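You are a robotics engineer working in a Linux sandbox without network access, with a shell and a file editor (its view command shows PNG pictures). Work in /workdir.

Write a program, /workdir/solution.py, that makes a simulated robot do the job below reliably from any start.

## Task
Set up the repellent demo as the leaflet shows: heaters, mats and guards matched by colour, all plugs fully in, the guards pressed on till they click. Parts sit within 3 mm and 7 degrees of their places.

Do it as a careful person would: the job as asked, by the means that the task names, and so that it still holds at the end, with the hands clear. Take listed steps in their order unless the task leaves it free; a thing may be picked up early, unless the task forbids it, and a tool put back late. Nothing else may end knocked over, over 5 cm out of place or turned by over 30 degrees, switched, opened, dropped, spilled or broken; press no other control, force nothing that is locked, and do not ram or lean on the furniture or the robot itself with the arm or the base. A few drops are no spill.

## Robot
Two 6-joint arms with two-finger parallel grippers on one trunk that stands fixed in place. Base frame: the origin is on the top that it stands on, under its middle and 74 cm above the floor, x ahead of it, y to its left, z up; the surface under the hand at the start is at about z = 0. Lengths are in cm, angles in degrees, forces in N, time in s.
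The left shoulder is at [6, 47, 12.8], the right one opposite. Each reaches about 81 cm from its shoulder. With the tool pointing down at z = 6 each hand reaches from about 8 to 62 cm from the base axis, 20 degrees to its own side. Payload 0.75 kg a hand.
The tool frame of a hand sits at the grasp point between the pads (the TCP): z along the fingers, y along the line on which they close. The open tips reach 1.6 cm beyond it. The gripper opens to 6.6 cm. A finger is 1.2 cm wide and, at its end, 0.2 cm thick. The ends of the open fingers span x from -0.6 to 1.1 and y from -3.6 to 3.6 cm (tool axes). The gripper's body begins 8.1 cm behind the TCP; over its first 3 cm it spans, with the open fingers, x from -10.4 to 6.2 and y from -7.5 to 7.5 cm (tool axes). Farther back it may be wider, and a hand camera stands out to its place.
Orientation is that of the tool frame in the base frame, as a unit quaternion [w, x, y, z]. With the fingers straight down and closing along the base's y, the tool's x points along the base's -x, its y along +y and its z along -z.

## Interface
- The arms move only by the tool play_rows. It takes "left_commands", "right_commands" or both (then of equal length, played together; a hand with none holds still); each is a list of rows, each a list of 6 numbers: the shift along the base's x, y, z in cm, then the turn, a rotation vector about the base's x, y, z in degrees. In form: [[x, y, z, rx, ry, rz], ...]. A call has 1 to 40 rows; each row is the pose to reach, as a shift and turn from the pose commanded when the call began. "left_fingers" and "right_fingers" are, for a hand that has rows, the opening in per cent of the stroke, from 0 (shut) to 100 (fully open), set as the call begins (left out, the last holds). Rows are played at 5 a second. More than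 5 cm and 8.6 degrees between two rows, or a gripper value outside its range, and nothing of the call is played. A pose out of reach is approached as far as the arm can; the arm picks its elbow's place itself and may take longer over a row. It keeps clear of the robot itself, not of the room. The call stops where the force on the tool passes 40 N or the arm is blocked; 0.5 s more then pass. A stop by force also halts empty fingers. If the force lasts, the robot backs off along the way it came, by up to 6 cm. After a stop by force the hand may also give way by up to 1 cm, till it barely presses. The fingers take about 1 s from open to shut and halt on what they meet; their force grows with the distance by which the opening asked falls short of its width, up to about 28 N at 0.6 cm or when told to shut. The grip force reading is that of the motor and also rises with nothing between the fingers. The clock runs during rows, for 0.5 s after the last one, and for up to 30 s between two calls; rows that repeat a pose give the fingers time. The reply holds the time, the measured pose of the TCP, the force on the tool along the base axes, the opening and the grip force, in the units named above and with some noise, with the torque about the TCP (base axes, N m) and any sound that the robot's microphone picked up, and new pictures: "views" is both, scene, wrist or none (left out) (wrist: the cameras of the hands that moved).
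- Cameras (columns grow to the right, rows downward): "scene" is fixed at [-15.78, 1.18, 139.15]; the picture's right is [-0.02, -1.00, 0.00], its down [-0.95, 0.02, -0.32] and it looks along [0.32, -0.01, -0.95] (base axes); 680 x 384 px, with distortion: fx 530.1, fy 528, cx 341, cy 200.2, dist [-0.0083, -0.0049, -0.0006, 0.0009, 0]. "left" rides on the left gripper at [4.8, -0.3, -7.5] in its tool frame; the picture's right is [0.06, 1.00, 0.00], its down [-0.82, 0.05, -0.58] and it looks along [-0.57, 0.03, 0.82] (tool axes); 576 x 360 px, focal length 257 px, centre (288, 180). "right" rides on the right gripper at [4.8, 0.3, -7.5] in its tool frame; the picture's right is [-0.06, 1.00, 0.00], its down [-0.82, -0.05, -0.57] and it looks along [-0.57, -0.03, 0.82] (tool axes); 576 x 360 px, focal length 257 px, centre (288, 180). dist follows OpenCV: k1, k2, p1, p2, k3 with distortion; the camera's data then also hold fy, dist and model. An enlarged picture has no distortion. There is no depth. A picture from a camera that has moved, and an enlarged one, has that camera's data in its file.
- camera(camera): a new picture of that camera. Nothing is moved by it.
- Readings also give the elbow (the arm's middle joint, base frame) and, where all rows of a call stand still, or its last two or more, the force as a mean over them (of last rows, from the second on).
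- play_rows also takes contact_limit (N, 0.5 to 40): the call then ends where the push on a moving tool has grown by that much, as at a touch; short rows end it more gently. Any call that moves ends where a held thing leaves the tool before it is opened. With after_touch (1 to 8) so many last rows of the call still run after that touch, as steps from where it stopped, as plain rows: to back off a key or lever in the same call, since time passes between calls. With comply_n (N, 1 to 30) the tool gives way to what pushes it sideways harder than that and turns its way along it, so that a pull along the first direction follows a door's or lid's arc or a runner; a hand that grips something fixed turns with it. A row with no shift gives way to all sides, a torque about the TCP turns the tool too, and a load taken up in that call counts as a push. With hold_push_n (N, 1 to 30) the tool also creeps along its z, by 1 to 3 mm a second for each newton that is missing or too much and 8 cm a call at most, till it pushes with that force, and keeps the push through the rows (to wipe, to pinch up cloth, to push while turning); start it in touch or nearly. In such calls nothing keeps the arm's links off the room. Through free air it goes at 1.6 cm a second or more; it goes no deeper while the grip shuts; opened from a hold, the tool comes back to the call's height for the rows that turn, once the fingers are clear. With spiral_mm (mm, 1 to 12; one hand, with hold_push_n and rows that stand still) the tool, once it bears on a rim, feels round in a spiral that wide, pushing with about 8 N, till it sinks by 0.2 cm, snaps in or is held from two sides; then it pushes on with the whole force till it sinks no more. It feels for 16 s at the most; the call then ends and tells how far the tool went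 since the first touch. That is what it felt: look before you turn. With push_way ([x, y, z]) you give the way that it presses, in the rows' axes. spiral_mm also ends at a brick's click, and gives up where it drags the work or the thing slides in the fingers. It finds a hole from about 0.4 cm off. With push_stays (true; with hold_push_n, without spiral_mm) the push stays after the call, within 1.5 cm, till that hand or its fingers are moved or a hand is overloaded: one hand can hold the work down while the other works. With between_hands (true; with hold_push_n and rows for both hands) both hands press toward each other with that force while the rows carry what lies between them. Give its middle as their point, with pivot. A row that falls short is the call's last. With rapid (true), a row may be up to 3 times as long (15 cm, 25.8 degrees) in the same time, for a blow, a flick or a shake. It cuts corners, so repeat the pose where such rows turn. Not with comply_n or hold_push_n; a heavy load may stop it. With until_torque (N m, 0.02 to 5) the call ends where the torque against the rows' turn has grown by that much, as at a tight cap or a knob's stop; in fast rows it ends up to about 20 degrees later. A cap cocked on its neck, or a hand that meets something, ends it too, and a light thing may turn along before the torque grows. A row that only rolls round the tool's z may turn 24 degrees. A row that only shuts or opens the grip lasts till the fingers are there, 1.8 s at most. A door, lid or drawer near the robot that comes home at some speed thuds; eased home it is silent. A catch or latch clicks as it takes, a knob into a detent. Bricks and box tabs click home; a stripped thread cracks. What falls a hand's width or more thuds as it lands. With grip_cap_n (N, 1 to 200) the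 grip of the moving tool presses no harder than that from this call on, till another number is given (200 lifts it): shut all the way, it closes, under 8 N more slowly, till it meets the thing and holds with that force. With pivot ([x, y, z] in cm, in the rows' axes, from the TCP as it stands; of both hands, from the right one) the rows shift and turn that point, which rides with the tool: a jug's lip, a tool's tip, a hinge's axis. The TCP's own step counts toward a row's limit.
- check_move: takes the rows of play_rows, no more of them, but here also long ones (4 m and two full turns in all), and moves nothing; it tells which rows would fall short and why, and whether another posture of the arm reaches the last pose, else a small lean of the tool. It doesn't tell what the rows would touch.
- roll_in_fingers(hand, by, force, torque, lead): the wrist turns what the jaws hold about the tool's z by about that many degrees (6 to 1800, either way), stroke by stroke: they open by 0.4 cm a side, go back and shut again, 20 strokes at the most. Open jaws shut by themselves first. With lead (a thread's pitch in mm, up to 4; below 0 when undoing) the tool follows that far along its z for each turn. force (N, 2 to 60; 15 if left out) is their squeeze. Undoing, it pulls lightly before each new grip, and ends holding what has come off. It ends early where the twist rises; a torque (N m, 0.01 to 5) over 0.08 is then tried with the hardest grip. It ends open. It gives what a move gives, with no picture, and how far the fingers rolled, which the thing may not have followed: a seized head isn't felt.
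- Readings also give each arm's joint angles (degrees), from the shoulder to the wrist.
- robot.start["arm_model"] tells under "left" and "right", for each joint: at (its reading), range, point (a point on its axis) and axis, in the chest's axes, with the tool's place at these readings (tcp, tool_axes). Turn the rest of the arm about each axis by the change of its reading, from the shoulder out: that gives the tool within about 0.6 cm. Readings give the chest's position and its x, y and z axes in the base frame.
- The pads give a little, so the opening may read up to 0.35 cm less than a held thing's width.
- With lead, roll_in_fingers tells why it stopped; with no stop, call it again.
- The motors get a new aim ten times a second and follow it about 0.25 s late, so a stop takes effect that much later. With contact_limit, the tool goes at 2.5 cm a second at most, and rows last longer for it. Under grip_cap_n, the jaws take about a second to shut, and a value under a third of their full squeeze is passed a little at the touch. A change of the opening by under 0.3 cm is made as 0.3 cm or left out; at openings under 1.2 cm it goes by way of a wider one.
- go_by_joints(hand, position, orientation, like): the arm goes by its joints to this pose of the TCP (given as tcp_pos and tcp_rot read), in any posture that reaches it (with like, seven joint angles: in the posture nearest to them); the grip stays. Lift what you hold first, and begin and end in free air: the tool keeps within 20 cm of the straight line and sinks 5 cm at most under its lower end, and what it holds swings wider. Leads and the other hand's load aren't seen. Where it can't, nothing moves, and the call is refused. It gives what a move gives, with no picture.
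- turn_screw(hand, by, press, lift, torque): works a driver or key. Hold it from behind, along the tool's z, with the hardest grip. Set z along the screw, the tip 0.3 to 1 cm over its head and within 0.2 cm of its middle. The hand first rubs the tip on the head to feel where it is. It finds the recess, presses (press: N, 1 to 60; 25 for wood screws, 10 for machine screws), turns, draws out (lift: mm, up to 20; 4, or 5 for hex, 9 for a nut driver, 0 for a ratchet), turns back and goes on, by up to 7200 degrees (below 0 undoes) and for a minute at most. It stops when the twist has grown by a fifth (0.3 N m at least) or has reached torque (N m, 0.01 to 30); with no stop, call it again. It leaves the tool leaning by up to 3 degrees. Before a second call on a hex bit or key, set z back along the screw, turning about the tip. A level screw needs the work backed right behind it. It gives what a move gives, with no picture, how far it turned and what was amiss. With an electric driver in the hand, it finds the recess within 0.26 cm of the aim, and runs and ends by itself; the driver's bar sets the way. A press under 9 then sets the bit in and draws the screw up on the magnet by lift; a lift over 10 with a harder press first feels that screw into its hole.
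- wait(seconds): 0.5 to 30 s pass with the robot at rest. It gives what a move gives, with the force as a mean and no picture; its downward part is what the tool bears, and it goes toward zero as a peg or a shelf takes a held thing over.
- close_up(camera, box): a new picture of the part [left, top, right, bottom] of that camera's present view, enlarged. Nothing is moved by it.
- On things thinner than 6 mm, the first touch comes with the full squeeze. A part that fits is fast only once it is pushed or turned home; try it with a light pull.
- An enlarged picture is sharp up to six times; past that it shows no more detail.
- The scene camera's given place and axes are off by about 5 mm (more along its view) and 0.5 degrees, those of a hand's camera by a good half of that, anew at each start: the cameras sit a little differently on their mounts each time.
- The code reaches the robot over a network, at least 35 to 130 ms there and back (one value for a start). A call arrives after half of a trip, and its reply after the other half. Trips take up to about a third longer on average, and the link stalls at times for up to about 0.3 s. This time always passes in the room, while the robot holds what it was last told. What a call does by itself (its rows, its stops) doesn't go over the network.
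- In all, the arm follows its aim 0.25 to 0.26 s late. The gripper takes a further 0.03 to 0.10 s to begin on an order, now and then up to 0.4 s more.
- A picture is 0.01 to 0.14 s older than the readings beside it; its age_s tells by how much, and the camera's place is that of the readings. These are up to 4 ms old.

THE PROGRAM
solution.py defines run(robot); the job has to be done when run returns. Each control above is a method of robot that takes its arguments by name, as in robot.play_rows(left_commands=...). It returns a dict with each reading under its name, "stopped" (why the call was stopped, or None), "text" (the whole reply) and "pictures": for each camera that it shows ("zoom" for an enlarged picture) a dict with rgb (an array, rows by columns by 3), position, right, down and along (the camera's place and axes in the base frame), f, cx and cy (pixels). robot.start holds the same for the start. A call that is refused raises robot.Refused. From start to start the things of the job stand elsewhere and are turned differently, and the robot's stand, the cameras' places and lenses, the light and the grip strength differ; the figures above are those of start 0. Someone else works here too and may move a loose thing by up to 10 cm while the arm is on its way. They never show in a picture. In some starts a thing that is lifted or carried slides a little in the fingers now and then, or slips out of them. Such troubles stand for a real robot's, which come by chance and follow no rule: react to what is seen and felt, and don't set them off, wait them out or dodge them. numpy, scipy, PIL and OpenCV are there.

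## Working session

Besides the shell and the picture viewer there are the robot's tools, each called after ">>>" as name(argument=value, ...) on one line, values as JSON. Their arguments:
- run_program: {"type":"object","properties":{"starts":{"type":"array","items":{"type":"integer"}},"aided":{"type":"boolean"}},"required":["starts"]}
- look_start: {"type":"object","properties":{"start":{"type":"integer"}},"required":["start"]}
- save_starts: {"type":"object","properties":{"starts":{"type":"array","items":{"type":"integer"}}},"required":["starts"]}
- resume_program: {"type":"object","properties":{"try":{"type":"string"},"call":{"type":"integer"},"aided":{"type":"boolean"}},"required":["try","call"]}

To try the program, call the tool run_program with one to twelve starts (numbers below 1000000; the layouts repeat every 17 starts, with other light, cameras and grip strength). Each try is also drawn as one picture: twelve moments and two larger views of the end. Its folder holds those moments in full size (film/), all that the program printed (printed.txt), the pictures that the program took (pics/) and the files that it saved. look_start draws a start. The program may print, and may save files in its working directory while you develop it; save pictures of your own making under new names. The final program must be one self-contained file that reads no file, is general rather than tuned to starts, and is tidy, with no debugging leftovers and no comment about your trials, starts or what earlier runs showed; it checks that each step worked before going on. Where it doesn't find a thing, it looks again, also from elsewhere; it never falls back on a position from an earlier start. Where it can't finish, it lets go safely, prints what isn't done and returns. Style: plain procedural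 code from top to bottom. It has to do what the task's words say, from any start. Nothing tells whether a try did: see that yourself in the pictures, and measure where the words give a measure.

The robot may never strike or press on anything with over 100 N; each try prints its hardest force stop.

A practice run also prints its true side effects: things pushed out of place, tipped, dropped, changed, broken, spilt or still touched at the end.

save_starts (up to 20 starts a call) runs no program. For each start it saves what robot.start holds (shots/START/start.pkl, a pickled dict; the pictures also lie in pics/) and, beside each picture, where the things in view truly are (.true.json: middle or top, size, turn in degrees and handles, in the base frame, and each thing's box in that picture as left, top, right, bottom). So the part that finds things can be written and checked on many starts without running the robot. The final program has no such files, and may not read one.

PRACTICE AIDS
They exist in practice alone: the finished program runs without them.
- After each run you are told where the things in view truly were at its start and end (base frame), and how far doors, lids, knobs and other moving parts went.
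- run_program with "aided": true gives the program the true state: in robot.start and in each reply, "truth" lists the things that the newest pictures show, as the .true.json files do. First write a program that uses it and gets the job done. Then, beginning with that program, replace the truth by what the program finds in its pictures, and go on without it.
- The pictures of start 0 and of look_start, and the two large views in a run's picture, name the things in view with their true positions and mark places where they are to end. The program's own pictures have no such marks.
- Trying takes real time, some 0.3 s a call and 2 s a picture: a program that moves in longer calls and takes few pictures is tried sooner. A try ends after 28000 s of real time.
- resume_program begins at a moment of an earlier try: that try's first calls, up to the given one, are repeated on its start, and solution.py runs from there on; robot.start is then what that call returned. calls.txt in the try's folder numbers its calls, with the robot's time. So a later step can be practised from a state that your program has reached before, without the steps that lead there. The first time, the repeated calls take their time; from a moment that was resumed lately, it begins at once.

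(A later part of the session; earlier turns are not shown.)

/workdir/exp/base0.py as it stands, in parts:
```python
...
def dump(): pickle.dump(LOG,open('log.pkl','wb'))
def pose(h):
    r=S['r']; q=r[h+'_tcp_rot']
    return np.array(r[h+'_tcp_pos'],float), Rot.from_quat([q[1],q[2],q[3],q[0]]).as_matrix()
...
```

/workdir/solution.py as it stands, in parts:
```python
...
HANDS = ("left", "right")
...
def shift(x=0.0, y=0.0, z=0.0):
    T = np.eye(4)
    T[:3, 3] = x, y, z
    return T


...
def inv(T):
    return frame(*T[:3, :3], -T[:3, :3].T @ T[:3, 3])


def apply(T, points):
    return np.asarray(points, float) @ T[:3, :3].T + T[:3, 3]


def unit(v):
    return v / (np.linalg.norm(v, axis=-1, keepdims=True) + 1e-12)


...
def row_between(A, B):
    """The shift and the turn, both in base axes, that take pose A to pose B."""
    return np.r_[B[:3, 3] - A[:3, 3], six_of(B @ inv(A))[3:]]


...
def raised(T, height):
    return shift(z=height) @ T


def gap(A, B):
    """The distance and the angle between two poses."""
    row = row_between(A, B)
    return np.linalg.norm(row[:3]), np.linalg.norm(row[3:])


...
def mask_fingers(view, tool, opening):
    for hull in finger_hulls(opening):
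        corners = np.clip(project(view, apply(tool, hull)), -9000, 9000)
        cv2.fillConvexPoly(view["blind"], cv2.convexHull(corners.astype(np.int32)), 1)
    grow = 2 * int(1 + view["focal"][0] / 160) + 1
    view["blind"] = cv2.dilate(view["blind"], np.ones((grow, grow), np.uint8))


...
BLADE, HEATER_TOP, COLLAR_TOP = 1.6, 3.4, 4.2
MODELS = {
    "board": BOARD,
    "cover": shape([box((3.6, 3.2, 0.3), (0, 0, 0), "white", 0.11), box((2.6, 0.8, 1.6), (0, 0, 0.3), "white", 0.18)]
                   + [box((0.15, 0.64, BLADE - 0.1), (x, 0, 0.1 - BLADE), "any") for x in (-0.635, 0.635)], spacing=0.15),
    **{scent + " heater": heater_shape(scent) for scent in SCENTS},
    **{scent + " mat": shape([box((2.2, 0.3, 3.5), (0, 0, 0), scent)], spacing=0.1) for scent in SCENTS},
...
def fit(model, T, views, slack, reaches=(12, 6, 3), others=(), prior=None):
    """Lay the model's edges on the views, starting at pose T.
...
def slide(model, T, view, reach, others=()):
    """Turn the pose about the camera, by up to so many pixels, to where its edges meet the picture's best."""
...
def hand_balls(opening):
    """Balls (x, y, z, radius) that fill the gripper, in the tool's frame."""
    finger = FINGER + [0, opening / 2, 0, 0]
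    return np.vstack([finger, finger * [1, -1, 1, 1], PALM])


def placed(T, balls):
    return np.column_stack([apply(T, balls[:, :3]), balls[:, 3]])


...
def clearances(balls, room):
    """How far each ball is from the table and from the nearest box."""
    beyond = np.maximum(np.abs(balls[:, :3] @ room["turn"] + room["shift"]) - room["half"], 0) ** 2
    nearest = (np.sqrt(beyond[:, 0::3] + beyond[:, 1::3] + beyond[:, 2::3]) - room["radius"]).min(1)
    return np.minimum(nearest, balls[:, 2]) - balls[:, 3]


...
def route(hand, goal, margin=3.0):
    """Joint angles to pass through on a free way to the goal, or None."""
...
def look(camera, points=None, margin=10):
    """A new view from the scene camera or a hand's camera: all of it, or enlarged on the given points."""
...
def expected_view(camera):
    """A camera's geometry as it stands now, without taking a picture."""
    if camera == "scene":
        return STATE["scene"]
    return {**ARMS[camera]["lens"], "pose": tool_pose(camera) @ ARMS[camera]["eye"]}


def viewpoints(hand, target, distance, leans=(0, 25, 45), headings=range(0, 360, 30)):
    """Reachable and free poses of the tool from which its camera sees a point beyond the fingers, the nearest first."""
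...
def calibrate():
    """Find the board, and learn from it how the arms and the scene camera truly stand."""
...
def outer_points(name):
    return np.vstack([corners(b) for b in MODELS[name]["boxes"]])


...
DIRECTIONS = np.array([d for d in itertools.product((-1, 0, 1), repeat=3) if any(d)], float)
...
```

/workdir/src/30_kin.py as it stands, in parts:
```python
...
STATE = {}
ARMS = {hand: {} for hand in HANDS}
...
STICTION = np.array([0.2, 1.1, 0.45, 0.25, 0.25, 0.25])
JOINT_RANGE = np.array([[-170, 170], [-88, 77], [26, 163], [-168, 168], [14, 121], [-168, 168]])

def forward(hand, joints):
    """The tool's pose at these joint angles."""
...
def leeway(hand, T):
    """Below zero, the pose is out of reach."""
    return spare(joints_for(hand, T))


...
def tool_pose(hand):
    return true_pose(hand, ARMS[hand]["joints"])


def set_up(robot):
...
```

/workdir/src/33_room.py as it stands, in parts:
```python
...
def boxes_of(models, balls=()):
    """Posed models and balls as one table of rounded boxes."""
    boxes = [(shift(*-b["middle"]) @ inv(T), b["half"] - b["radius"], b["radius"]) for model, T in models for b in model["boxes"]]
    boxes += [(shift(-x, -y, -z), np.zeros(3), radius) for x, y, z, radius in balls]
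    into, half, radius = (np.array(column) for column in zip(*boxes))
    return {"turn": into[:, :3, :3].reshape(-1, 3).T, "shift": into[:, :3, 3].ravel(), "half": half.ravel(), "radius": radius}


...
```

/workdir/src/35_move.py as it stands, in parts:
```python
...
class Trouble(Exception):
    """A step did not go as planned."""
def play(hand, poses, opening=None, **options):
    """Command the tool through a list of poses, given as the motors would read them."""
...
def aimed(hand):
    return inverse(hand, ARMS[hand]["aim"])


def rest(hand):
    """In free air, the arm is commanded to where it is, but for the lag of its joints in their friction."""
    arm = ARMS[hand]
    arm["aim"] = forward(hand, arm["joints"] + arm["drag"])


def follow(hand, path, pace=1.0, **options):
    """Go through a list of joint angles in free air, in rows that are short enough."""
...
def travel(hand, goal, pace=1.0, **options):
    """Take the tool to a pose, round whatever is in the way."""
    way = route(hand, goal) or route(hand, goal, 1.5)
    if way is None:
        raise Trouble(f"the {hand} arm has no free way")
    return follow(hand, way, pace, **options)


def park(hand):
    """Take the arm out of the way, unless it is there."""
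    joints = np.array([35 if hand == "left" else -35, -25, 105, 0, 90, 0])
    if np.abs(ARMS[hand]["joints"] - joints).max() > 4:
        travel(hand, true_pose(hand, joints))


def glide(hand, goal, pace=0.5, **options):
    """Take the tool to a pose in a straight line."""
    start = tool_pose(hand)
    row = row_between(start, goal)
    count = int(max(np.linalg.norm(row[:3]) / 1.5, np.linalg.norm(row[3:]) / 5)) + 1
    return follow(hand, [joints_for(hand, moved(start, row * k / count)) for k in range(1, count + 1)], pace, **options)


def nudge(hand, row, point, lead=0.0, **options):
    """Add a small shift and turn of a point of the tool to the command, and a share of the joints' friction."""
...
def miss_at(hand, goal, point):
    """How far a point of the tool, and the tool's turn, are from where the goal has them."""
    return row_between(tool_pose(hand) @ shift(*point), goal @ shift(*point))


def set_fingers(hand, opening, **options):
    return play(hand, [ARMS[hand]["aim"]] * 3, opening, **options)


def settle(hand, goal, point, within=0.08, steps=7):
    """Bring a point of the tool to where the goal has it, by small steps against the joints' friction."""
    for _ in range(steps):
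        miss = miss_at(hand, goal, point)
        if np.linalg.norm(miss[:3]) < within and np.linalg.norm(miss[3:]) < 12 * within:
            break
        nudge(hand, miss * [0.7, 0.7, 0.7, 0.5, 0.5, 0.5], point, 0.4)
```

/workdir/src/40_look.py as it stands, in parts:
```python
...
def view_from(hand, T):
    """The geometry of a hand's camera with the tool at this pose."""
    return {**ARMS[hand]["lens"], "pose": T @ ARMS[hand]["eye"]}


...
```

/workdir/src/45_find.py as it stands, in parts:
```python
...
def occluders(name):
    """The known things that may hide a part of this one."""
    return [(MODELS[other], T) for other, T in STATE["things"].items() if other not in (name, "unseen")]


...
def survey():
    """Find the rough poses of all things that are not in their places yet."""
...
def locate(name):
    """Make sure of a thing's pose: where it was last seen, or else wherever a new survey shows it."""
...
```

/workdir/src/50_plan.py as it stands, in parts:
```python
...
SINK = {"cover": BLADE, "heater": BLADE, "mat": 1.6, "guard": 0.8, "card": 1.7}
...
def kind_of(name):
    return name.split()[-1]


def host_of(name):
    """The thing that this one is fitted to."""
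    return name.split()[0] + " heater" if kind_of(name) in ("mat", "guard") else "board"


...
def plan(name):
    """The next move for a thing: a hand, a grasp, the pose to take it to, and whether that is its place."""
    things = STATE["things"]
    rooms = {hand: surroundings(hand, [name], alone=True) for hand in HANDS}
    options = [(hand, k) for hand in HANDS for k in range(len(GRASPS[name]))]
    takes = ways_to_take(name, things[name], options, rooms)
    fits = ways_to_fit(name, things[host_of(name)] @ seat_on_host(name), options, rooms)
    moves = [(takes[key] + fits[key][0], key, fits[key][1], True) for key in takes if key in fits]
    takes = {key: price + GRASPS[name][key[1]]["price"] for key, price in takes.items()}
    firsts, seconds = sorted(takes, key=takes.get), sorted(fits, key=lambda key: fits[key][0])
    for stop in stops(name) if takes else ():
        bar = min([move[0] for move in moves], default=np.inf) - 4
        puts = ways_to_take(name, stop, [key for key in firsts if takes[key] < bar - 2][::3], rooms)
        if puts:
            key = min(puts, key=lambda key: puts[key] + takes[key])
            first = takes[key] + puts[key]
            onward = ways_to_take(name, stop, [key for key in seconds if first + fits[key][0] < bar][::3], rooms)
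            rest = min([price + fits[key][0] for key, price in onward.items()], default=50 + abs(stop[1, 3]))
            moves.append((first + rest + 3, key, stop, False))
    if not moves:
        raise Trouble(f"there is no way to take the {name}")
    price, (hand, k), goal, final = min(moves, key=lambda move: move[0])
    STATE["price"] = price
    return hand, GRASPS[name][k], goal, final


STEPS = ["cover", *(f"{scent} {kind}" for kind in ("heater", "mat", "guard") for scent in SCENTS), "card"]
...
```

```bash
cd /workdir
cat > build <<'E'
#!/bin/bash
# ./build final | ./build [exp file]
if [ "$1" = final ]; then cat src/*.py | grep -v '#DBG' > solution.py; else cat src/*.py $1 exp/log.py > solution.py; fi
python3 -m py_compile solution.py && wc -l solution.py
E
chmod +x build; sed -i 's/    STATE\["price"\] = price/    STATE["price"] = price  #DBG/' src/50_plan.py
cat >> src/35_move.py <<'E'


def give(hand, point, force):
    """How far the joints' commands have to go on for a point of the tool to press with this much more force."""
    joints = ARMS[hand]["joints"]
    arms = [apply(forward(hand, joints + step), point) - apply(forward(hand, joints), point) for step in 0.1 * np.eye(6)]
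    return np.degrees(np.degrees(10 * np.array(arms)) / 100 @ force / STIFFNESS)


def bear(hand, point, force):
    """Change the command toward where a point of the tool, held by what it touches, presses down with this force."""
    lacking = np.clip(ARMS[hand]["force"] - force * Z, -8, 8) * [0.5, 0.5, 0.85]
    reply = play(hand, [forward(hand, aimed(hand) + share * give(hand, point, lacking)) for share in (0.5, 1)])
    if reply["stopped"]:
        raise Trouble(f"the {hand} arm was stopped: {reply['stopped']}")
    return reply
E
sed -i 's/^JOINT_RANGE/STIFFNESS = np.array([150, 300, 300, 35, 105, 25])\nJOINT_RANGE/' src/30_kin.py
cat > src/60_handle.py <<'E'

# ---------------------------------------------------------------- handling

TIP = np.array([0.3, 0, 1.6])
# The hardest grip, and the hardest push, for each kind of thing.
GRIP = {"cover": 200, "heater": 200, "mat": 15, "guard": 200, "card": 200}
PUSH = {"cover": 30, "heater": 30, "mat": 12, "guard": 30, "card": 14}


def other_hand(hand):
    return HANDS[hand == "left"]


def refit(name, T, views, slack, others, reach=16):
    """A thing's pose near T, found by its edges."""
    model = MODELS[name]
    starts = [T] + [slide(model, T, view, reach, others) for view in views]
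    fits = [fit(model, start, views, slack, (10, 5, 3), others, T) for start in starts]
    return max(fits, key=lambda r: r["count"])


def confirm(hand, name):
    """Look at a thing that lies before the hand, and correct its pose."""
    things = STATE["things"]
    view = look(hand, apply(things[name], outer_points(name)), 40)
    found = refit(name, things[name], [view], (0.4, 0.4, 0.4, 2, 2, 2), occluders(name), 36)
    print("   confirm", view["id"], round(found["share"], 2), row_between(things[name], found["pose"]))  #DBG
    if found["share"] < 0.5 or found["count"] < 12:
        raise Trouble(f"the {name} is not where it was")
    things[name] = found["pose"]


def check_hold(hand):
    arm = ARMS[hand]
    if arm["opening"] < arm["width"] - min(0.6, 0.75 * arm["width"]):
        name, arm["load"] = arm["load"], None
        raise Trouble(f"the {name} slipped out of the fingers")


def take(hand, name, grasp):
    """Pick a thing up."""
    arm, things = ARMS[hand], STATE["things"]
    park(other_hand(hand))
    set_fingers(hand, grasp["opening"])
    before = things[name] @ grasp["pose"] @ shift(z=-3.5)
    travel(hand, next(T for T in (before @ shift(z=-3.5), raised(before, 3), before) if leeway(hand, T) > 0))
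    confirm(hand, name)
    glide(hand, things[name] @ grasp["pose"] @ shift(z=-3.5))
    confirm(hand, name)
    goal = things[name] @ grasp["pose"]
    for back, within in ((2.5, 0.2), (0.5, 0.15)):
        glide(hand, goal @ shift(z=-back))
        settle(hand, goal @ shift(z=-back), TIP, within, 3)
    settle(hand, goal, TIP)
    print("   at grasp", miss_at(hand, goal, TIP), arm["force"])  #DBG
    play(hand, [arm["aim"]] * 8, 0, grip_cap_n=GRIP[kind_of(name)])
    print("   closed", arm["opening"], miss_at(hand, goal, TIP), arm["force"])  #DBG
    if abs(arm["opening"] - grasp["width"] + 0.1) > 0.45:
        set_fingers(hand, grasp["opening"])
        glide(hand, before)
        raise Trouble(f"the {name} was not gripped as planned")
    arm.update(load=name, width=grasp["width"], grip=inv(tool_pose(hand)) @ things.pop(name))
    for height in (0.8, 2, 3.5):
        glide(hand, raised(goal, height), 0.3)
    print("   lifted", arm["opening"], arm["force"])  #DBG
    check_hold(hand)


def post_watch(hand, spot):
    """Bring the other hand to where its camera sees a spot from the side; gives the cameras that see it."""
    watcher = other_hand(hand)
    own = expected_view(hand)["pose"][:3, 3] - spot
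    room = boxes_of([(MODELS[name], T) for name, T in STATE["things"].items()], placed(tool_pose(hand), hand_balls(ARMS[hand]["opening"])))
    choices = []
    for T in [T for distance in (24, 32, 40) for T in viewpoints(watcher, spot, distance, (45, 57, 68), (-40, 0, 40))]:
        sight = view_from(watcher, T)["pose"][:3, 3] - spot
        line = np.linspace([*(spot + 3.5 * unit(sight)), 0.6], [*(spot + sight), 0.6], 25)
        if clearances(line, room).min() > 0:
            choices.append((abs(unit(sight) @ unit(own)) + np.linalg.norm(sight) / 60 - 0.5 * abs(unit(sight) @ tool_pose(hand)[:3, 1]), T))
    for _, T in sorted(choices, key=lambda item: item[0])[:8]:
        way = route(watcher, T, 4)
        if way:
            follow(watcher, way)
            return [hand, watcher]
    return [hand]


def sight(hand, cameras, host, seat):
    """See how the held thing stands to its host; gives the pose of the tool that would have it in its seat."""
    arm, things = ARMS[hand], STATE["things"]
    name = arm["load"]
    held = tool_pose(hand) @ arm["grip"]
    points = np.vstack([apply(held, outer_points(name)), apply(seat, 3.5 * unit(DIRECTIONS))])
    views = [look(camera, points, 25) for camera in cameras]
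    for view in views:
        others = occluders(host) + [(MODELS[name], held)]
        found = refit(host, things[host], [view], (0.4, 0.4, 0.4, 0.6, 0.6, 1.5), others, 30)
        print("    host", view["id"], round(found["share"], 2), round(found["count"]), row_between(seat, found["pose"] @ inv(things[host]) @ seat))  #DBG
        view["fix"] = things[host] @ inv(found["pose"])
        view["pose"] = view["fix"] @ view["pose"]
        if view is not views[0]:
            mask_fingers(view, views[0]["fix"] @ tool_pose(hand), arm["opening"])
    tool = views[0]["fix"] @ tool_pose(hand)
    found = refit(name, tool @ arm["grip"], views, (0.3, 0.3, 0.3, 4, 4, 4), occluders(name))
    print("    held", round(found["share"], 2), round(found["count"]), "slid", row_between(tool @ arm["grip"], found["pose"]), "off", row_between(seat, found["pose"]))  #DBG
    STATE.setdefault("dbg", []).append((name, host, [(v["id"], v["pose"]) for v in views], found["pose"], things[host]))  #DBG
    arm["grip"] = inv(tool) @ found["pose"]
    return inv(views[0]["fix"]) @ seat @ inv(arm["grip"])


def lower(hand, goal, point, until):
    """Go down toward the goal in small steps, keeping to its line, to the given height over it or till something resists."""
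    arm, lag = ARMS[hand], 0.0
    for _ in range(40):
        miss = miss_at(hand, goal, point)
        if -miss[2] < until or lag > 0.4:
            break
        step = 0.1 if np.linalg.norm(miss[:2]) < 0.1 else 0.04
        nudge(hand, np.r_[0.7 * miss[:2], -step, 0.3 * miss[3:]], point, 0.4 * (lag < 0.15))
        sunk = miss_at(hand, goal, point)[2] - miss[2]
        lag = max(0.0, lag + step - 1.5 * sunk)
        print("     lower", miss_at(hand, goal, point), arm["force"], round(lag, 2))  #DBG
    return -miss_at(hand, goal, point)[2]


def push(hand, goal, point, most):
    """Press down, harder and harder, up to a force; gives the height that is left over the goal."""
    force, height = 6.0, -miss_at(hand, goal, point)[2]
    for _ in range(30):
        reply = bear(hand, point, force)
        before, height = height, -miss_at(hand, goal, point)[2]
        print("     push", force, miss_at(hand, goal, point), ARMS[hand]["force"], [l for l in reply["text"].split("\n") if "sound" in l or "click" in l])  #DBG
        if height < -0.5 or (force >= most and before - height < 0.03):
            break
        if before - height < 0.08:
            force = min(force + 5, most)
    while ARMS[hand]["force"][2] > 5 and force > -30:
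        bear(hand, point, 1)
        force -= 5
    return height


def let_go(hand, grasp):
    """Open the fingers and back away from the thing."""
    arm = ARMS[hand]
    STATE["things"][arm["load"]] = tool_pose(hand) @ arm["grip"]
    arm["load"] = None
    play(hand, [arm["aim"]] * 5, min(grasp["width"] + 1.2, 6.6))
    rest(hand)
    glide(hand, tool_pose(hand) @ shift(z=-3.5), 0.4)


def set_down(hand, pose, grasp):
    """Put the held thing on the table."""
    arm = ARMS[hand]
    travel(hand, raised(pose @ inv(arm["grip"]), 3.5), 0.7)
    check_hold(hand)
    goal = pose @ inv(arm["grip"])
    glide(hand, raised(goal, 1.2))
    settle(hand, raised(goal, 1.0), TIP, 0.15)
    lower(hand, goal, TIP, -0.8)
    let_go(hand, grasp)


def insert(hand, host, seat, grasp):
    """Fit the held thing into its seat on the host."""
    arm = ARMS[hand]
    name = arm["load"]
    sink = SINK[kind_of(name)]
    clear = 2.7 if kind_of(name) == "guard" else sink
    travel(hand, raised(seat @ inv(arm["grip"]), clear + 1.4), 0.7)
    check_hold(hand)
    cameras = post_watch(hand, seat[:3, 3] + (sink + 0.3 if kind_of(name) in ("mat", "card") else 0.5) * Z)
    goal = sight(hand, cameras, host, seat)
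    lead = -BLADE * Z if kind_of(name) in ("heater", "cover") else np.zeros(3)
    settle(hand, raised(goal, clear + 1.0), apply(arm["grip"], lead), 0.12)
    lower(hand, goal, apply(arm["grip"], lead), sink + 0.6)
    goal = sight(hand, cameras, host, seat)
    height = lower(hand, goal, apply(arm["grip"], lead), 0)
    sight(hand, cameras, host, seat)  #DBG
    if height < sink - 0.2:
        height = push(hand, goal, apply(arm["grip"], lead), PUSH[kind_of(name)])
    sight(hand, cameras, host, seat)
    let_go(hand, grasp)
    park(other_hand(hand))


def place(name):
    """Bring a thing to its place, by way of other places where it has to be gripped anew."""
    things = STATE["things"]
    for _ in range(4):
        locate(name)
        hand, grasp, goal, final = plan(name)
        print(name, hand, "width", grasp["width"], "tilt", round(grasp["tilt"]), "final", final, round(STATE["price"], 1), "call", len(LOG))  #DBG
        take(hand, name, grasp)
        if final:
            insert(hand, host_of(name), goal, grasp)
            things[name] = goal
            STATE["done"].append(name)
            return
        if kind_of(name) == "mat":
            insert(hand, min(STATE["done"], key=lambda host: gap(things[host], goal)[0]), goal, grasp)
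        else:
            set_down(hand, goal, grasp)
E
cat > exp/e12.py <<'E'

def main(robot):
    set_up(robot); calibrate(); survey()
    print({k:v[:3,3].round(1).tolist() for k,v in STATE['things'].items()})
    for name in STEPS[:2]+STEPS[4:5]+STEPS[7:8]+STEPS[10:]:
        try: place(name)
        except Trouble as e: print('TROUBLE',e); break
E
cat > exp/log.py <<'E'

import pickle, time, builtins
LOG=[]; VIEWS=[]; _out=open('trace.txt','w')
def print(*a,**k):
    builtins.print(f'[{len(LOG)}]',*a,file=_out,flush=True)
    if not str(a[0]).startswith(' '): builtins.print(*a)
class Logged:
    def __init__(s,r): s._r=r; s.start=r.start; s.Refused=r.Refused
    def __getattr__(s,n):
        f=getattr(s._r,n)
        def g(**kw):
            r=f(**kw); LOG.append((n,kw,{k:v for k,v in r.items() if k!='pictures'})); return r
        return g
_make_view=make_view
def make_view(picture,pose):
    v=_make_view(picture,pose); v['id']=len(VIEWS)
    VIEWS.append(dict(call=len(LOG),pic={**picture,'rgb':cv2.imencode('.jpg',picture['rgb'],[1,97])[1]},pose=pose,things=dict(STATE['things']),arms={h:dict(a) for h,a in ARMS.items()}))
    for a in VIEWS[-1]['arms'].values(): a.pop('lens',None)
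    return v
np.set_printoptions(precision=2,suppress=True,linewidth=200)
_run=globals().get('main') or run
def run(robot):
    try: _run(Logged(robot))
    finally: pickle.dump(LOG,open('log.pkl','wb')); pickle.dump(VIEWS,open('views.pkl','wb')); pickle.dump(STATE.get('dbg'),open('dbg.pkl','wb'))
E
./build exp/e12.py; df -h /workdir | tail -1; du -sh runs
```

```text
1574 solution.py
/dev/vda        252G  2.4G   79G   3% /
974M	runs
```

>>> run_program(starts=[26,19], aided=true)

```text
start 26: the program ran to its end; ended at 719 s after 452 calls; force stops 0; side effects: none; picture: runs/016_start26/film.png
truly, at the start (base frame, cm): iris repellent mat middle [30.8, -34.1, 3.3], turned -76.0 degrees; rose repellent mat middle [32.1, -39.5, 3.3], turned -76.0 degrees; scent card middle [38.3, -38.0, 6.7], turned -76.0 degrees; lemon heater middle [11.9, 19.9, 3.7], turned -94.0 degrees; lemon guard middle [6.4, -30.4, 0.9], turned 105.0 degrees; iris heater middle [41.9, 24.7, 2.2], turned -117.0 degrees; iris guard middle [23.9, -35.9, 0.9], turned 172.0 degrees; rose heater middle [30.1, 43.7, 2.2], turned -17.0 degrees; rose guard middle [19.4, -27.8, 0.9], turned 163.0 degrees; socket cover middle [40.9, 2.0, 1.8], turned 93.0 degrees; plug holder middle [20.1, 21.4, 1.2], turned -70.0 degrees; leaflet middle [60.8, -3.5, 13.3], turned -105.0 degrees; mat holder middle [34.9, -38.8, 1.3], turned -76.0 degrees
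truly, at the end (base frame, cm): lemon repellent mat middle [27.0, 6.7, 8.2], turned -90.0 degrees; iris repellent mat middle [30.8, -34.1, 3.3], turned -77.0 degrees; rose repellent mat middle [32.1, -39.5, 3.3], turned -77.0 degrees; scent card middle [40.2, -5.0, 0.6], turned -90.0 degrees; lemon heater middle [27.0, 6.7, 5.5], turned -90.0 degrees; lemon guard middle [27.0, 6.7, 9.1], turned 89.0 degrees; iris heater middle [41.9, 24.7, 2.2], turned -117.0 degrees; iris guard middle [23.9, -35.9, 0.9], turned 172.0 degrees; rose heater middle [30.1, 43.7, 2.2], turned -17.0 degrees; rose guard middle [19.4, -27.8, 0.9], turned 163.0 degrees; socket cover middle [27.0, -8.9, 4.5], turned -90.0 degrees; leaflet middle [60.8, -3.5, 13.3], turned -105.0 degrees; plug holder middle [20.1, 21.5, 1.2], turned -71.0 degrees; mat holder middle [34.8, -38.8, 1.3], turned -77.0 degrees
{'board': [27.0, -5.3, 0.0], 'leaflet': [52.2, -0.8, 0.1], 'mat holder': [34.7, -39.2, -0.0], 'plug holder': [20.5, 21.3, -0.2], 'card': [38.3, -38.5, -0.2], 'lemon guard': [5.1, -30.8, 0.8], 'lemon heater': [12.0, 20.1, 2.4], 'lemon mat': [33.6, -45.2, 1.4], 'iris heater': [41.4, 23.0, 1.8], 'iris guard': [23.8, -37.7, 0.9], 'iris mat': [31.0, -34.6, 1.4], 'rose guard': [19.9, -26.7, 0.9], 'rose heater': [32.0, 42.8, 1.9], 'rose mat': [31.7, -39.9, 0.8], 'cover': [41.0, 1.4, 1.4]}
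cover right width 0.8 tilt 15 final True 1.7 call 93
lemon heater left width 5.2 tilt 0 final True 0.9 call 168
lemon mat right width 0.3 tilt 15 final True 1.9 call 229
lemon guard right width 3.6 tilt 50 final True 6.6 call 295
card right width 0.3 tilt 5 final True 0.5 call 397

start 19: the program ran to its end; ended at 659 s after 432 calls; force stops 0; side effects: none; picture: runs/016_start19/film.png
truly, at the start (base frame, cm): lemon repellent mat middle [35.7, -50.2, 3.3], turned -113.0 degrees; iris repellent mat middle [40.0, -40.1, 3.3], turned -113.0 degrees; rose repellent mat middle [37.9, -45.2, 3.3], turned -113.0 degrees; scent card middle [43.7, -47.6, 6.7], turned -113.0 degrees; lemon heater middle [11.8, 2.7, 2.2], turned 71.0 degrees; lemon guard middle [26.4, -38.0, 1.5], turned -87.0 degrees; iris heater middle [53.2, 21.5, 2.2], turned -131.0 degrees; iris guard middle [26.7, -59.0, 0.9], turned -44.0 degrees; rose heater middle [37.8, 27.8, 2.2], turned 142.0 degrees; rose guard middle [9.6, -31.0, 0.9], turned -9.0 degrees; socket cover middle [26.2, -9.9, 2.6], turned -28.0 degrees; plug holder middle [32.0, 15.0, 1.2], turned -90.0 degrees; leaflet middle [56.1, -10.1, 13.3], turned -87.0 degrees; mat holder middle [40.5, -46.2, 1.3], turned -113.0 degrees
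truly, at the end (base frame, cm): iris repellent mat middle [39.9, -40.1, 3.3], turned -113.0 degrees; rose repellent mat middle [37.7, -45.1, 3.3], turned -113.0 degrees; scent card middle [43.5, -47.6, 6.7], turned -113.0 degrees; lemon heater middle [32.0, -3.3, 5.5], turned -90.0 degrees; lemon guard middle [32.0, -3.3, 9.2], turned 90.0 degrees; iris heater middle [53.2, 21.5, 2.2], turned -131.0 degrees; iris guard middle [26.7, -59.0, 0.9], turned -44.0 degrees; rose heater middle [37.8, 27.8, 2.2], turned 142.0 degrees; rose guard middle [9.6, -31.0, 0.9], turned -9.0 degrees; socket cover middle [32.0, -18.9, 4.4], turned -90.0 degrees; mat holder middle [40.3, -46.2, 1.3], turned -113.0 degrees
{'board': [32.1, -15.2, 0.0], 'leaflet': [46.6, -10.7, 0.4], 'mat holder': [40.5, -46.3, 0.1], 'plug holder': [31.8, 14.4, -0.0], 'card': [44.1, -48.0, 0.5], 'lemon guard': [26.4, -37.9, 0.3], 'lemon heater': [12.5, 3.7, 2.1], 'lemon mat': [35.9, -50.3, 1.6], 'iris guard': [25.8, -60.1, 1.1], 'iris heater': [54.6, 23.0, 2.0], 'iris mat': [40.2, -40.2, 1.6], 'rose guard': [9.9, -29.6, 1.2], 'rose heater': [37.0, 28.5, 2.0], 'rose mat': [38.1, -45.2, 1.6], 'cover': [26.3, -10.1, 2.4]}
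cover right width 0.8 tilt 0 final True 1.0 call 90
lemon heater left width 5.2 tilt 105 final False 7.0 call 188
lemon heater right width 5.2 tilt 30 final True 2.9 call 227
lemon mat right width 0.3 tilt 35 final True 3.4 call 316
lemon guard right width 3.6 tilt 5 final True 1.1 call 370
TROUBLE there is no way to take the card
```

```bash
cd /workdir && ls src exp tmp runs | head -120 && wc -l src/*.py
```

```text
exp:
base0.py
board.py
e1.py
e10.py
e11.py
e12.py
e2.py
e3.py
e4.py
e5.py
e6.py
e7.py
e8.py
e9.py
err.py
err2.py
fing.py
fing2.py
lag.py
log.py
parts.py
replay.py

runs:
002_start0
003_start0
004_start0
005_start0
005_start17
005_start8
006_start8
007_start2
007_start5
008_start2
008_start5
009_start5
010_start5
011_start5
012_start5
013_start5
014_start17
014_start18
014_start20
014_start21
014_start24
014_start26
014_start28
014_start29
014_start30
014_start31
014_start32
014_start33
015_start17
015_start18
015_start19
015_start20
015_start22
015_start23
015_start26
015_start28
015_start29
015_start31
015_start32
015_start33
016_start19
016_start26

src:
00_head.py
10_models.py
15_things.py
20_vision.py
30_kin.py
33_room.py
35_move.py
40_look.py
45_find.py
50_plan.py
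60_handle.py

tmp:
a.png
a0.png
a1.png
b.png
boardpar.pkl
err.pkl
m1.png
m2.png
o1
o2
poses18.pkl
poses19.pkl
poses20.pkl
poses22.pkl
poses23.pkl
poses26.pkl
poses28.pkl
poses31.pkl
poses32.pkl
poses33.pkl
t.py
t1.py
t2.py
t3.py
t4.py
   99 src/00_head.py
   47 src/10_models.py
   70 src/15_things.py
  196 src/20_vision.py
   88 src/30_kin.py
  115 src/33_room.py
  121 src/35_move.py
  199 src/40_look.py
  275 src/45_find.py
  129 src/50_plan.py
  204 src/60_handle.py
 1543 total
```

```bash
cd /workdir && cat src/00_head.py src/10_models.py src/15_things.py
```

```text
"""Set up the repellent demo: socket cover, heaters, mats, guards and scent card, in the leaflet's order.

Lengths are in cm, angles in degrees, and a pose is a 4 x 4 matrix in the base frame.
"""
import itertools

import cv2
import numpy as np
from scipy.optimize import least_squares
from scipy.spatial.transform import Rotation

X, Y, Z = np.eye(3)
HANDS = ("left", "right")
SCENTS = ("lemon", "iris", "rose")
RANDOM = np.random.default_rng(0)


# ---------------------------------------------------------------- poses

def shift(x=0.0, y=0.0, z=0.0):
    T = np.eye(4)
    T[:3, 3] = x, y, z
    return T


def turn(axis, degrees=1.0):
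    T = np.eye(4)
    T[:3, :3] = cv2.Rodrigues(np.radians(degrees) * np.asarray(axis, float))[0]
    return T


def frame(x, y, z, origin):
    T = np.eye(4)
    T[:3] = np.column_stack([x, y, z, origin])
    return T


def inv(T):
    return frame(*T[:3, :3], -T[:3, :3].T @ T[:3, 3])


def apply(T, points):
    return np.asarray(points, float) @ T[:3, :3].T + T[:3, 3]


def unit(v):
    return v / (np.linalg.norm(v, axis=-1, keepdims=True) + 1e-12)


def pose_of(six):
    """The pose of a shift and a rotation vector."""
    return shift(*six[:3]) @ turn(six[3:])


def six_of(T):
    return np.r_[T[:3, 3], Rotation.from_matrix(T[:3, :3]).as_rotvec(degrees=True)]


def row_between(A, B):
    """The shift and the turn, both in base axes, that take pose A to pose B."""
    return np.r_[B[:3, 3] - A[:3, 3], six_of(B @ inv(A))[3:]]


def moved(T, row):
    """Pose T after a shift and a turn about its own origin, both in base axes."""
    out = turn(row[3:]) @ T
    out[:3, 3] = T[:3, 3] + row[:3]
    return out


def raised(T, height):
    return shift(z=height) @ T


def gap(A, B):
    """The distance and the angle between two poses."""
    row = row_between(A, B)
    return np.linalg.norm(row[:3]), np.linalg.norm(row[3:])


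def heading(v):
    return np.degrees(np.arctan2(v[1], v[0]))


def angle(a, b):
    return np.degrees(np.arccos(np.clip(unit(a) @ unit(b), -1, 1)))


def wrap(degrees):
    return (degrees + 180) % 360 - 180


def level(T, height):
    """Pose T set upright at the given height."""
    return shift(T[0, 3], T[1, 3], height) @ turn(Z, heading(T[:3, 0]))


DOWN = turn(Y, 180)


# ---------------------------------------------------------------- shapes of the things

TINTS = {"lemon": (1.31, 1.17, 0.27), "iris": (0.63, 0.51, 1.0), "rose": (1.24, 0.72, 0.97), "green": (0.2, 0.44, 0.21)}
COLOURS = (*TINTS, "white", "grey", "black", "any")
SILHOUETTE, SHARP, PATCH, LINE = range(4)


def box(size, foot, colour, radius=0.0):
    """A box given by its size and the middle of its underside."""
    half = np.array(size) / 2
    return {"middle": np.array(foot) + half[2] * Z, "half": half, "colour": colour, "radius": radius}


def patch(middle, size, colour, normal=Z, along=X, corner=0.0, kind=PATCH):
    """A rectangle printed on a face or cut into it."""
    return {"middle": np.array(middle, float), "half": np.array(size) / 2, "colour": colour, "normal": normal,
            "along": along, "corner": corner, "kind": kind}


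def shape(boxes, patches=(), outline=(), spacing=0.2):
    """A thing made of boxes, patches and black outline strokes, with sample points along all its edges."""
    rows = []

    def add(middle, along, reach, first, second, radius, colour, kind, owner):
        count = max(2, round(2 * reach / spacing))
        for s in (np.arange(count) + 0.5) / count * 2 - 1:
            rows.append([*(middle + s * reach * along), *along, *first, *second, radius, COLOURS.index(colour), kind, owner])

    for owner, b in enumerate(boxes):
        inner = b["half"] - b["radius"]
        for k, s, t in itertools.product(range(3), (-1, 1), (-1, 1)):
            along, first, second = np.roll(np.eye(3), -k, axis=0) * [[1], [s], [t]]
            add(b["middle"] + inner * (first + second), along, inner[k] * 0.92, first, second, b["radius"], b["colour"],
                SILHOUETTE if b["radius"] > 0.1 else SHARP, owner)
    for p in patches:
        axes = p["along"], np.cross(p["normal"], p["along"])
        for k, s in itertools.product((0, 1), (-1, 1)):
            add(p["middle"] + s * p["half"][k] * axes[k], axes[1 - k], 0.85 * p["half"][1 - k] - p["corner"], p["normal"],
                s * axes[k], 0.0, p["colour"], p["kind"], -1)
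    for a, b, facing, outward in outline:
        add((a + b) / 2, unit(b - a), np.linalg.norm(b - a) / 2, facing, outward, 0.0, "black", PATCH, -1)
    rows = np.array(rows)
    return {"boxes": boxes, "patches": patches, "point": rows[:, :3], "along": rows[:, 3:6], "first": rows[:, 6:9], "second": rows[:, 9:12],
            "radius": rows[:, 12], "colour": rows[:, 13].astype(int), "kind": rows[:, 14].astype(int),
            "owner": rows[:, 15].astype(int)}


def finger_outline(opening):
    """The strokes by which the two fingers show against the room in their hand's camera."""
    strokes = []
    for s in (-1, 1):
        near, far, heel, rim, back = (np.array([x, s * (opening / 2 + y), z]) for x, y, z in (
            (0.8, -0.035, 1.6), (-0.17, -0.035, 1.6), (-1.5, 0.343, -2), (0.8, 0.165, 1.6), (1.613, 1.415, -2)))
        for a, b, outward in ((far, near, -s * Y), (far, heel, -s * Y), (rim, back, X)):
            strokes.append((a + 0.1 * (b - a), a + 0.8 * (b - a), unit(X / 2 - Z), outward))
    return shape([], [], strokes, spacing=0.1)


def finger_hulls(opening):
    """Corner points, in the tool's frame, of convex pieces that hold the two fingers."""
    blade = [(0.8, 0, 1.6), (0.8, 0.2, 1.6), (-0.2, 0, 1.6), (-0.2, 0.2, 1.6), (2.4, 2.4, -4.8), (2.4, 0.1, -4.8),
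             (-2.5, 0.55, -4.8), (-2.5, 2.2, -4.8)]
    root = [(2.2, 0.2, -3.7), (2.7, 0.2, -4.0), (2.75, 2.1, -4.0), (3.1, 0.2, -5.0), (3.1, 2.1, -5.0), (2.6, 0.1, -6.8),
            (2.6, 2.1, -6.8), (-2.5, 0.5, -5.0), (-2.5, 2.1, -5.0)]
    return [(np.array(piece) + opening / 2 * Y) * [1, s, 1] for piece in (blade, root) for s in (-1, 1)]


def mask_fingers(view, tool, opening):
    for hull in finger_hulls(opening):
        corners = np.clip(project(view, apply(tool, hull)), -9000, 9000)
        cv2.fillConvexPoly(view["blind"], cv2.convexHull(corners.astype(np.int32)), 1)
    grow = 2 * int(1 + view["focal"][0] / 160) + 1
    view["blind"] = cv2.dilate(view["blind"], np.ones((grow, grow), np.uint8))


BOARD_TOP, STRIP_TOP, RAIL_TOP, RAIL_Y = 0.8, 4.2, 2.55, 6.2
SOCKETS = {"lemon": -11.7, "iris": -3.9, "spare": 3.9, "rose": 11.7}
BOARD = shape(
    [box((35.93, 14.92, BOARD_TOP), (0, 0, 0), "green", 0.12),
     box((32.02, 5.62, STRIP_TOP - BOARD_TOP), (0, 0, BOARD_TOP), "white", 0.45),
     box((17.17, 1.28, RAIL_TOP - BOARD_TOP), (0, RAIL_Y, BOARD_TOP), "green")],
    [patch((0, RAIL_Y, RAIL_TOP), (16.08, 0.36), "any")]
    + [patch((x, 0, STRIP_TOP), (4.72, 3.68), "white", corner=0.3, kind=LINE) for x in SOCKETS.values()]
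    + [patch((x + s, 0, STRIP_TOP), (0.27, 0.8), "black") for x in SOCKETS.values() for s in (-0.635, 0.635)]
    + [patch((x, -5.3, BOARD_TOP), (6.65, 2.66), name if name in TINTS else "white", corner=0.3) for name, x in SOCKETS.items()],
    spacing=0.4)


def heater_shape(colour):
    blades = [box((0.15, 0.64, BLADE - 0.2), (x, 0, 0.2 - BLADE), "any") for x in (-0.635, 0.635)]
    return shape([box((4.4, 5.2, HEATER_TOP), (0, 0, 0), colour, 0.38), box((2.97, 1.18, 0.77), (0, 0, HEATER_TOP), "any")] + blades,
                 [patch((0, 0, HEATER_TOP + 0.77), (2.35, 0.4), "any")])


def guard_shape(colour):
    vents = [patch((x, 0.9 * s, 1.75), (0.21, 1.29), "any", s * Y) for s in (-1, 1) for x in (-0.9, -0.3, 0.3, 0.9)]
    return shape([box((3.6, 1.8, 2.9), (0, 0, 0), colour)], vents, spacing=0.15)


BLADE, HEATER_TOP, COLLAR_TOP = 1.6, 3.4, 4.2
MODELS = {
    "board": BOARD,
    "cover": shape([box((3.6, 3.2, 0.3), (0, 0, 0), "white", 0.11), box((2.6, 0.8, 1.6), (0, 0, 0.3), "white", 0.18)]
                   + [box((0.15, 0.64, BLADE - 0.1), (x, 0, 0.1 - BLADE), "any") for x in (-0.635, 0.635)], spacing=0.15),
    **{scent + " heater": heater_shape(scent) for scent in SCENTS},
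    **{scent + " mat": shape([box((2.2, 0.3, 3.5), (0, 0, 0), scent)], spacing=0.1) for scent in SCENTS},
    **{scent + " guard": guard_shape(scent) for scent in SCENTS},
    "card": shape([box((16, 0.3, 12.5), (0, 0, 0), "green")], spacing=0.3),
    "plug holder": shape([box((14, 15, 2.4), (0, 0, 0), "grey")], spacing=0.4),
    "mat holder": shape([box((18, 10, 2.6), (0, 0, 0), "grey")], spacing=0.4),
    "leaflet": shape([box((42, 0.3, 30), (0, 0, 0), "white")], spacing=0.6),
    "unseen": shape([box((70, 140, 13), (25, 0, 0), "any"), box((30, 80, 27), (67, 0, 0), "any")], spacing=50),
}
ROOM = shape([box((11, 11, 9), (0, 0, 0), "black", 3), box((4, 4, 60), (-1, 0, 0), "black", 2)]
             + [box(size, (6, y, 0), "black", radius) for y in (-47, 47) for size, radius in (((20.5, 20.5, 2.5), 1.2), ((14, 14, 17), 5))],
             spacing=50)
```

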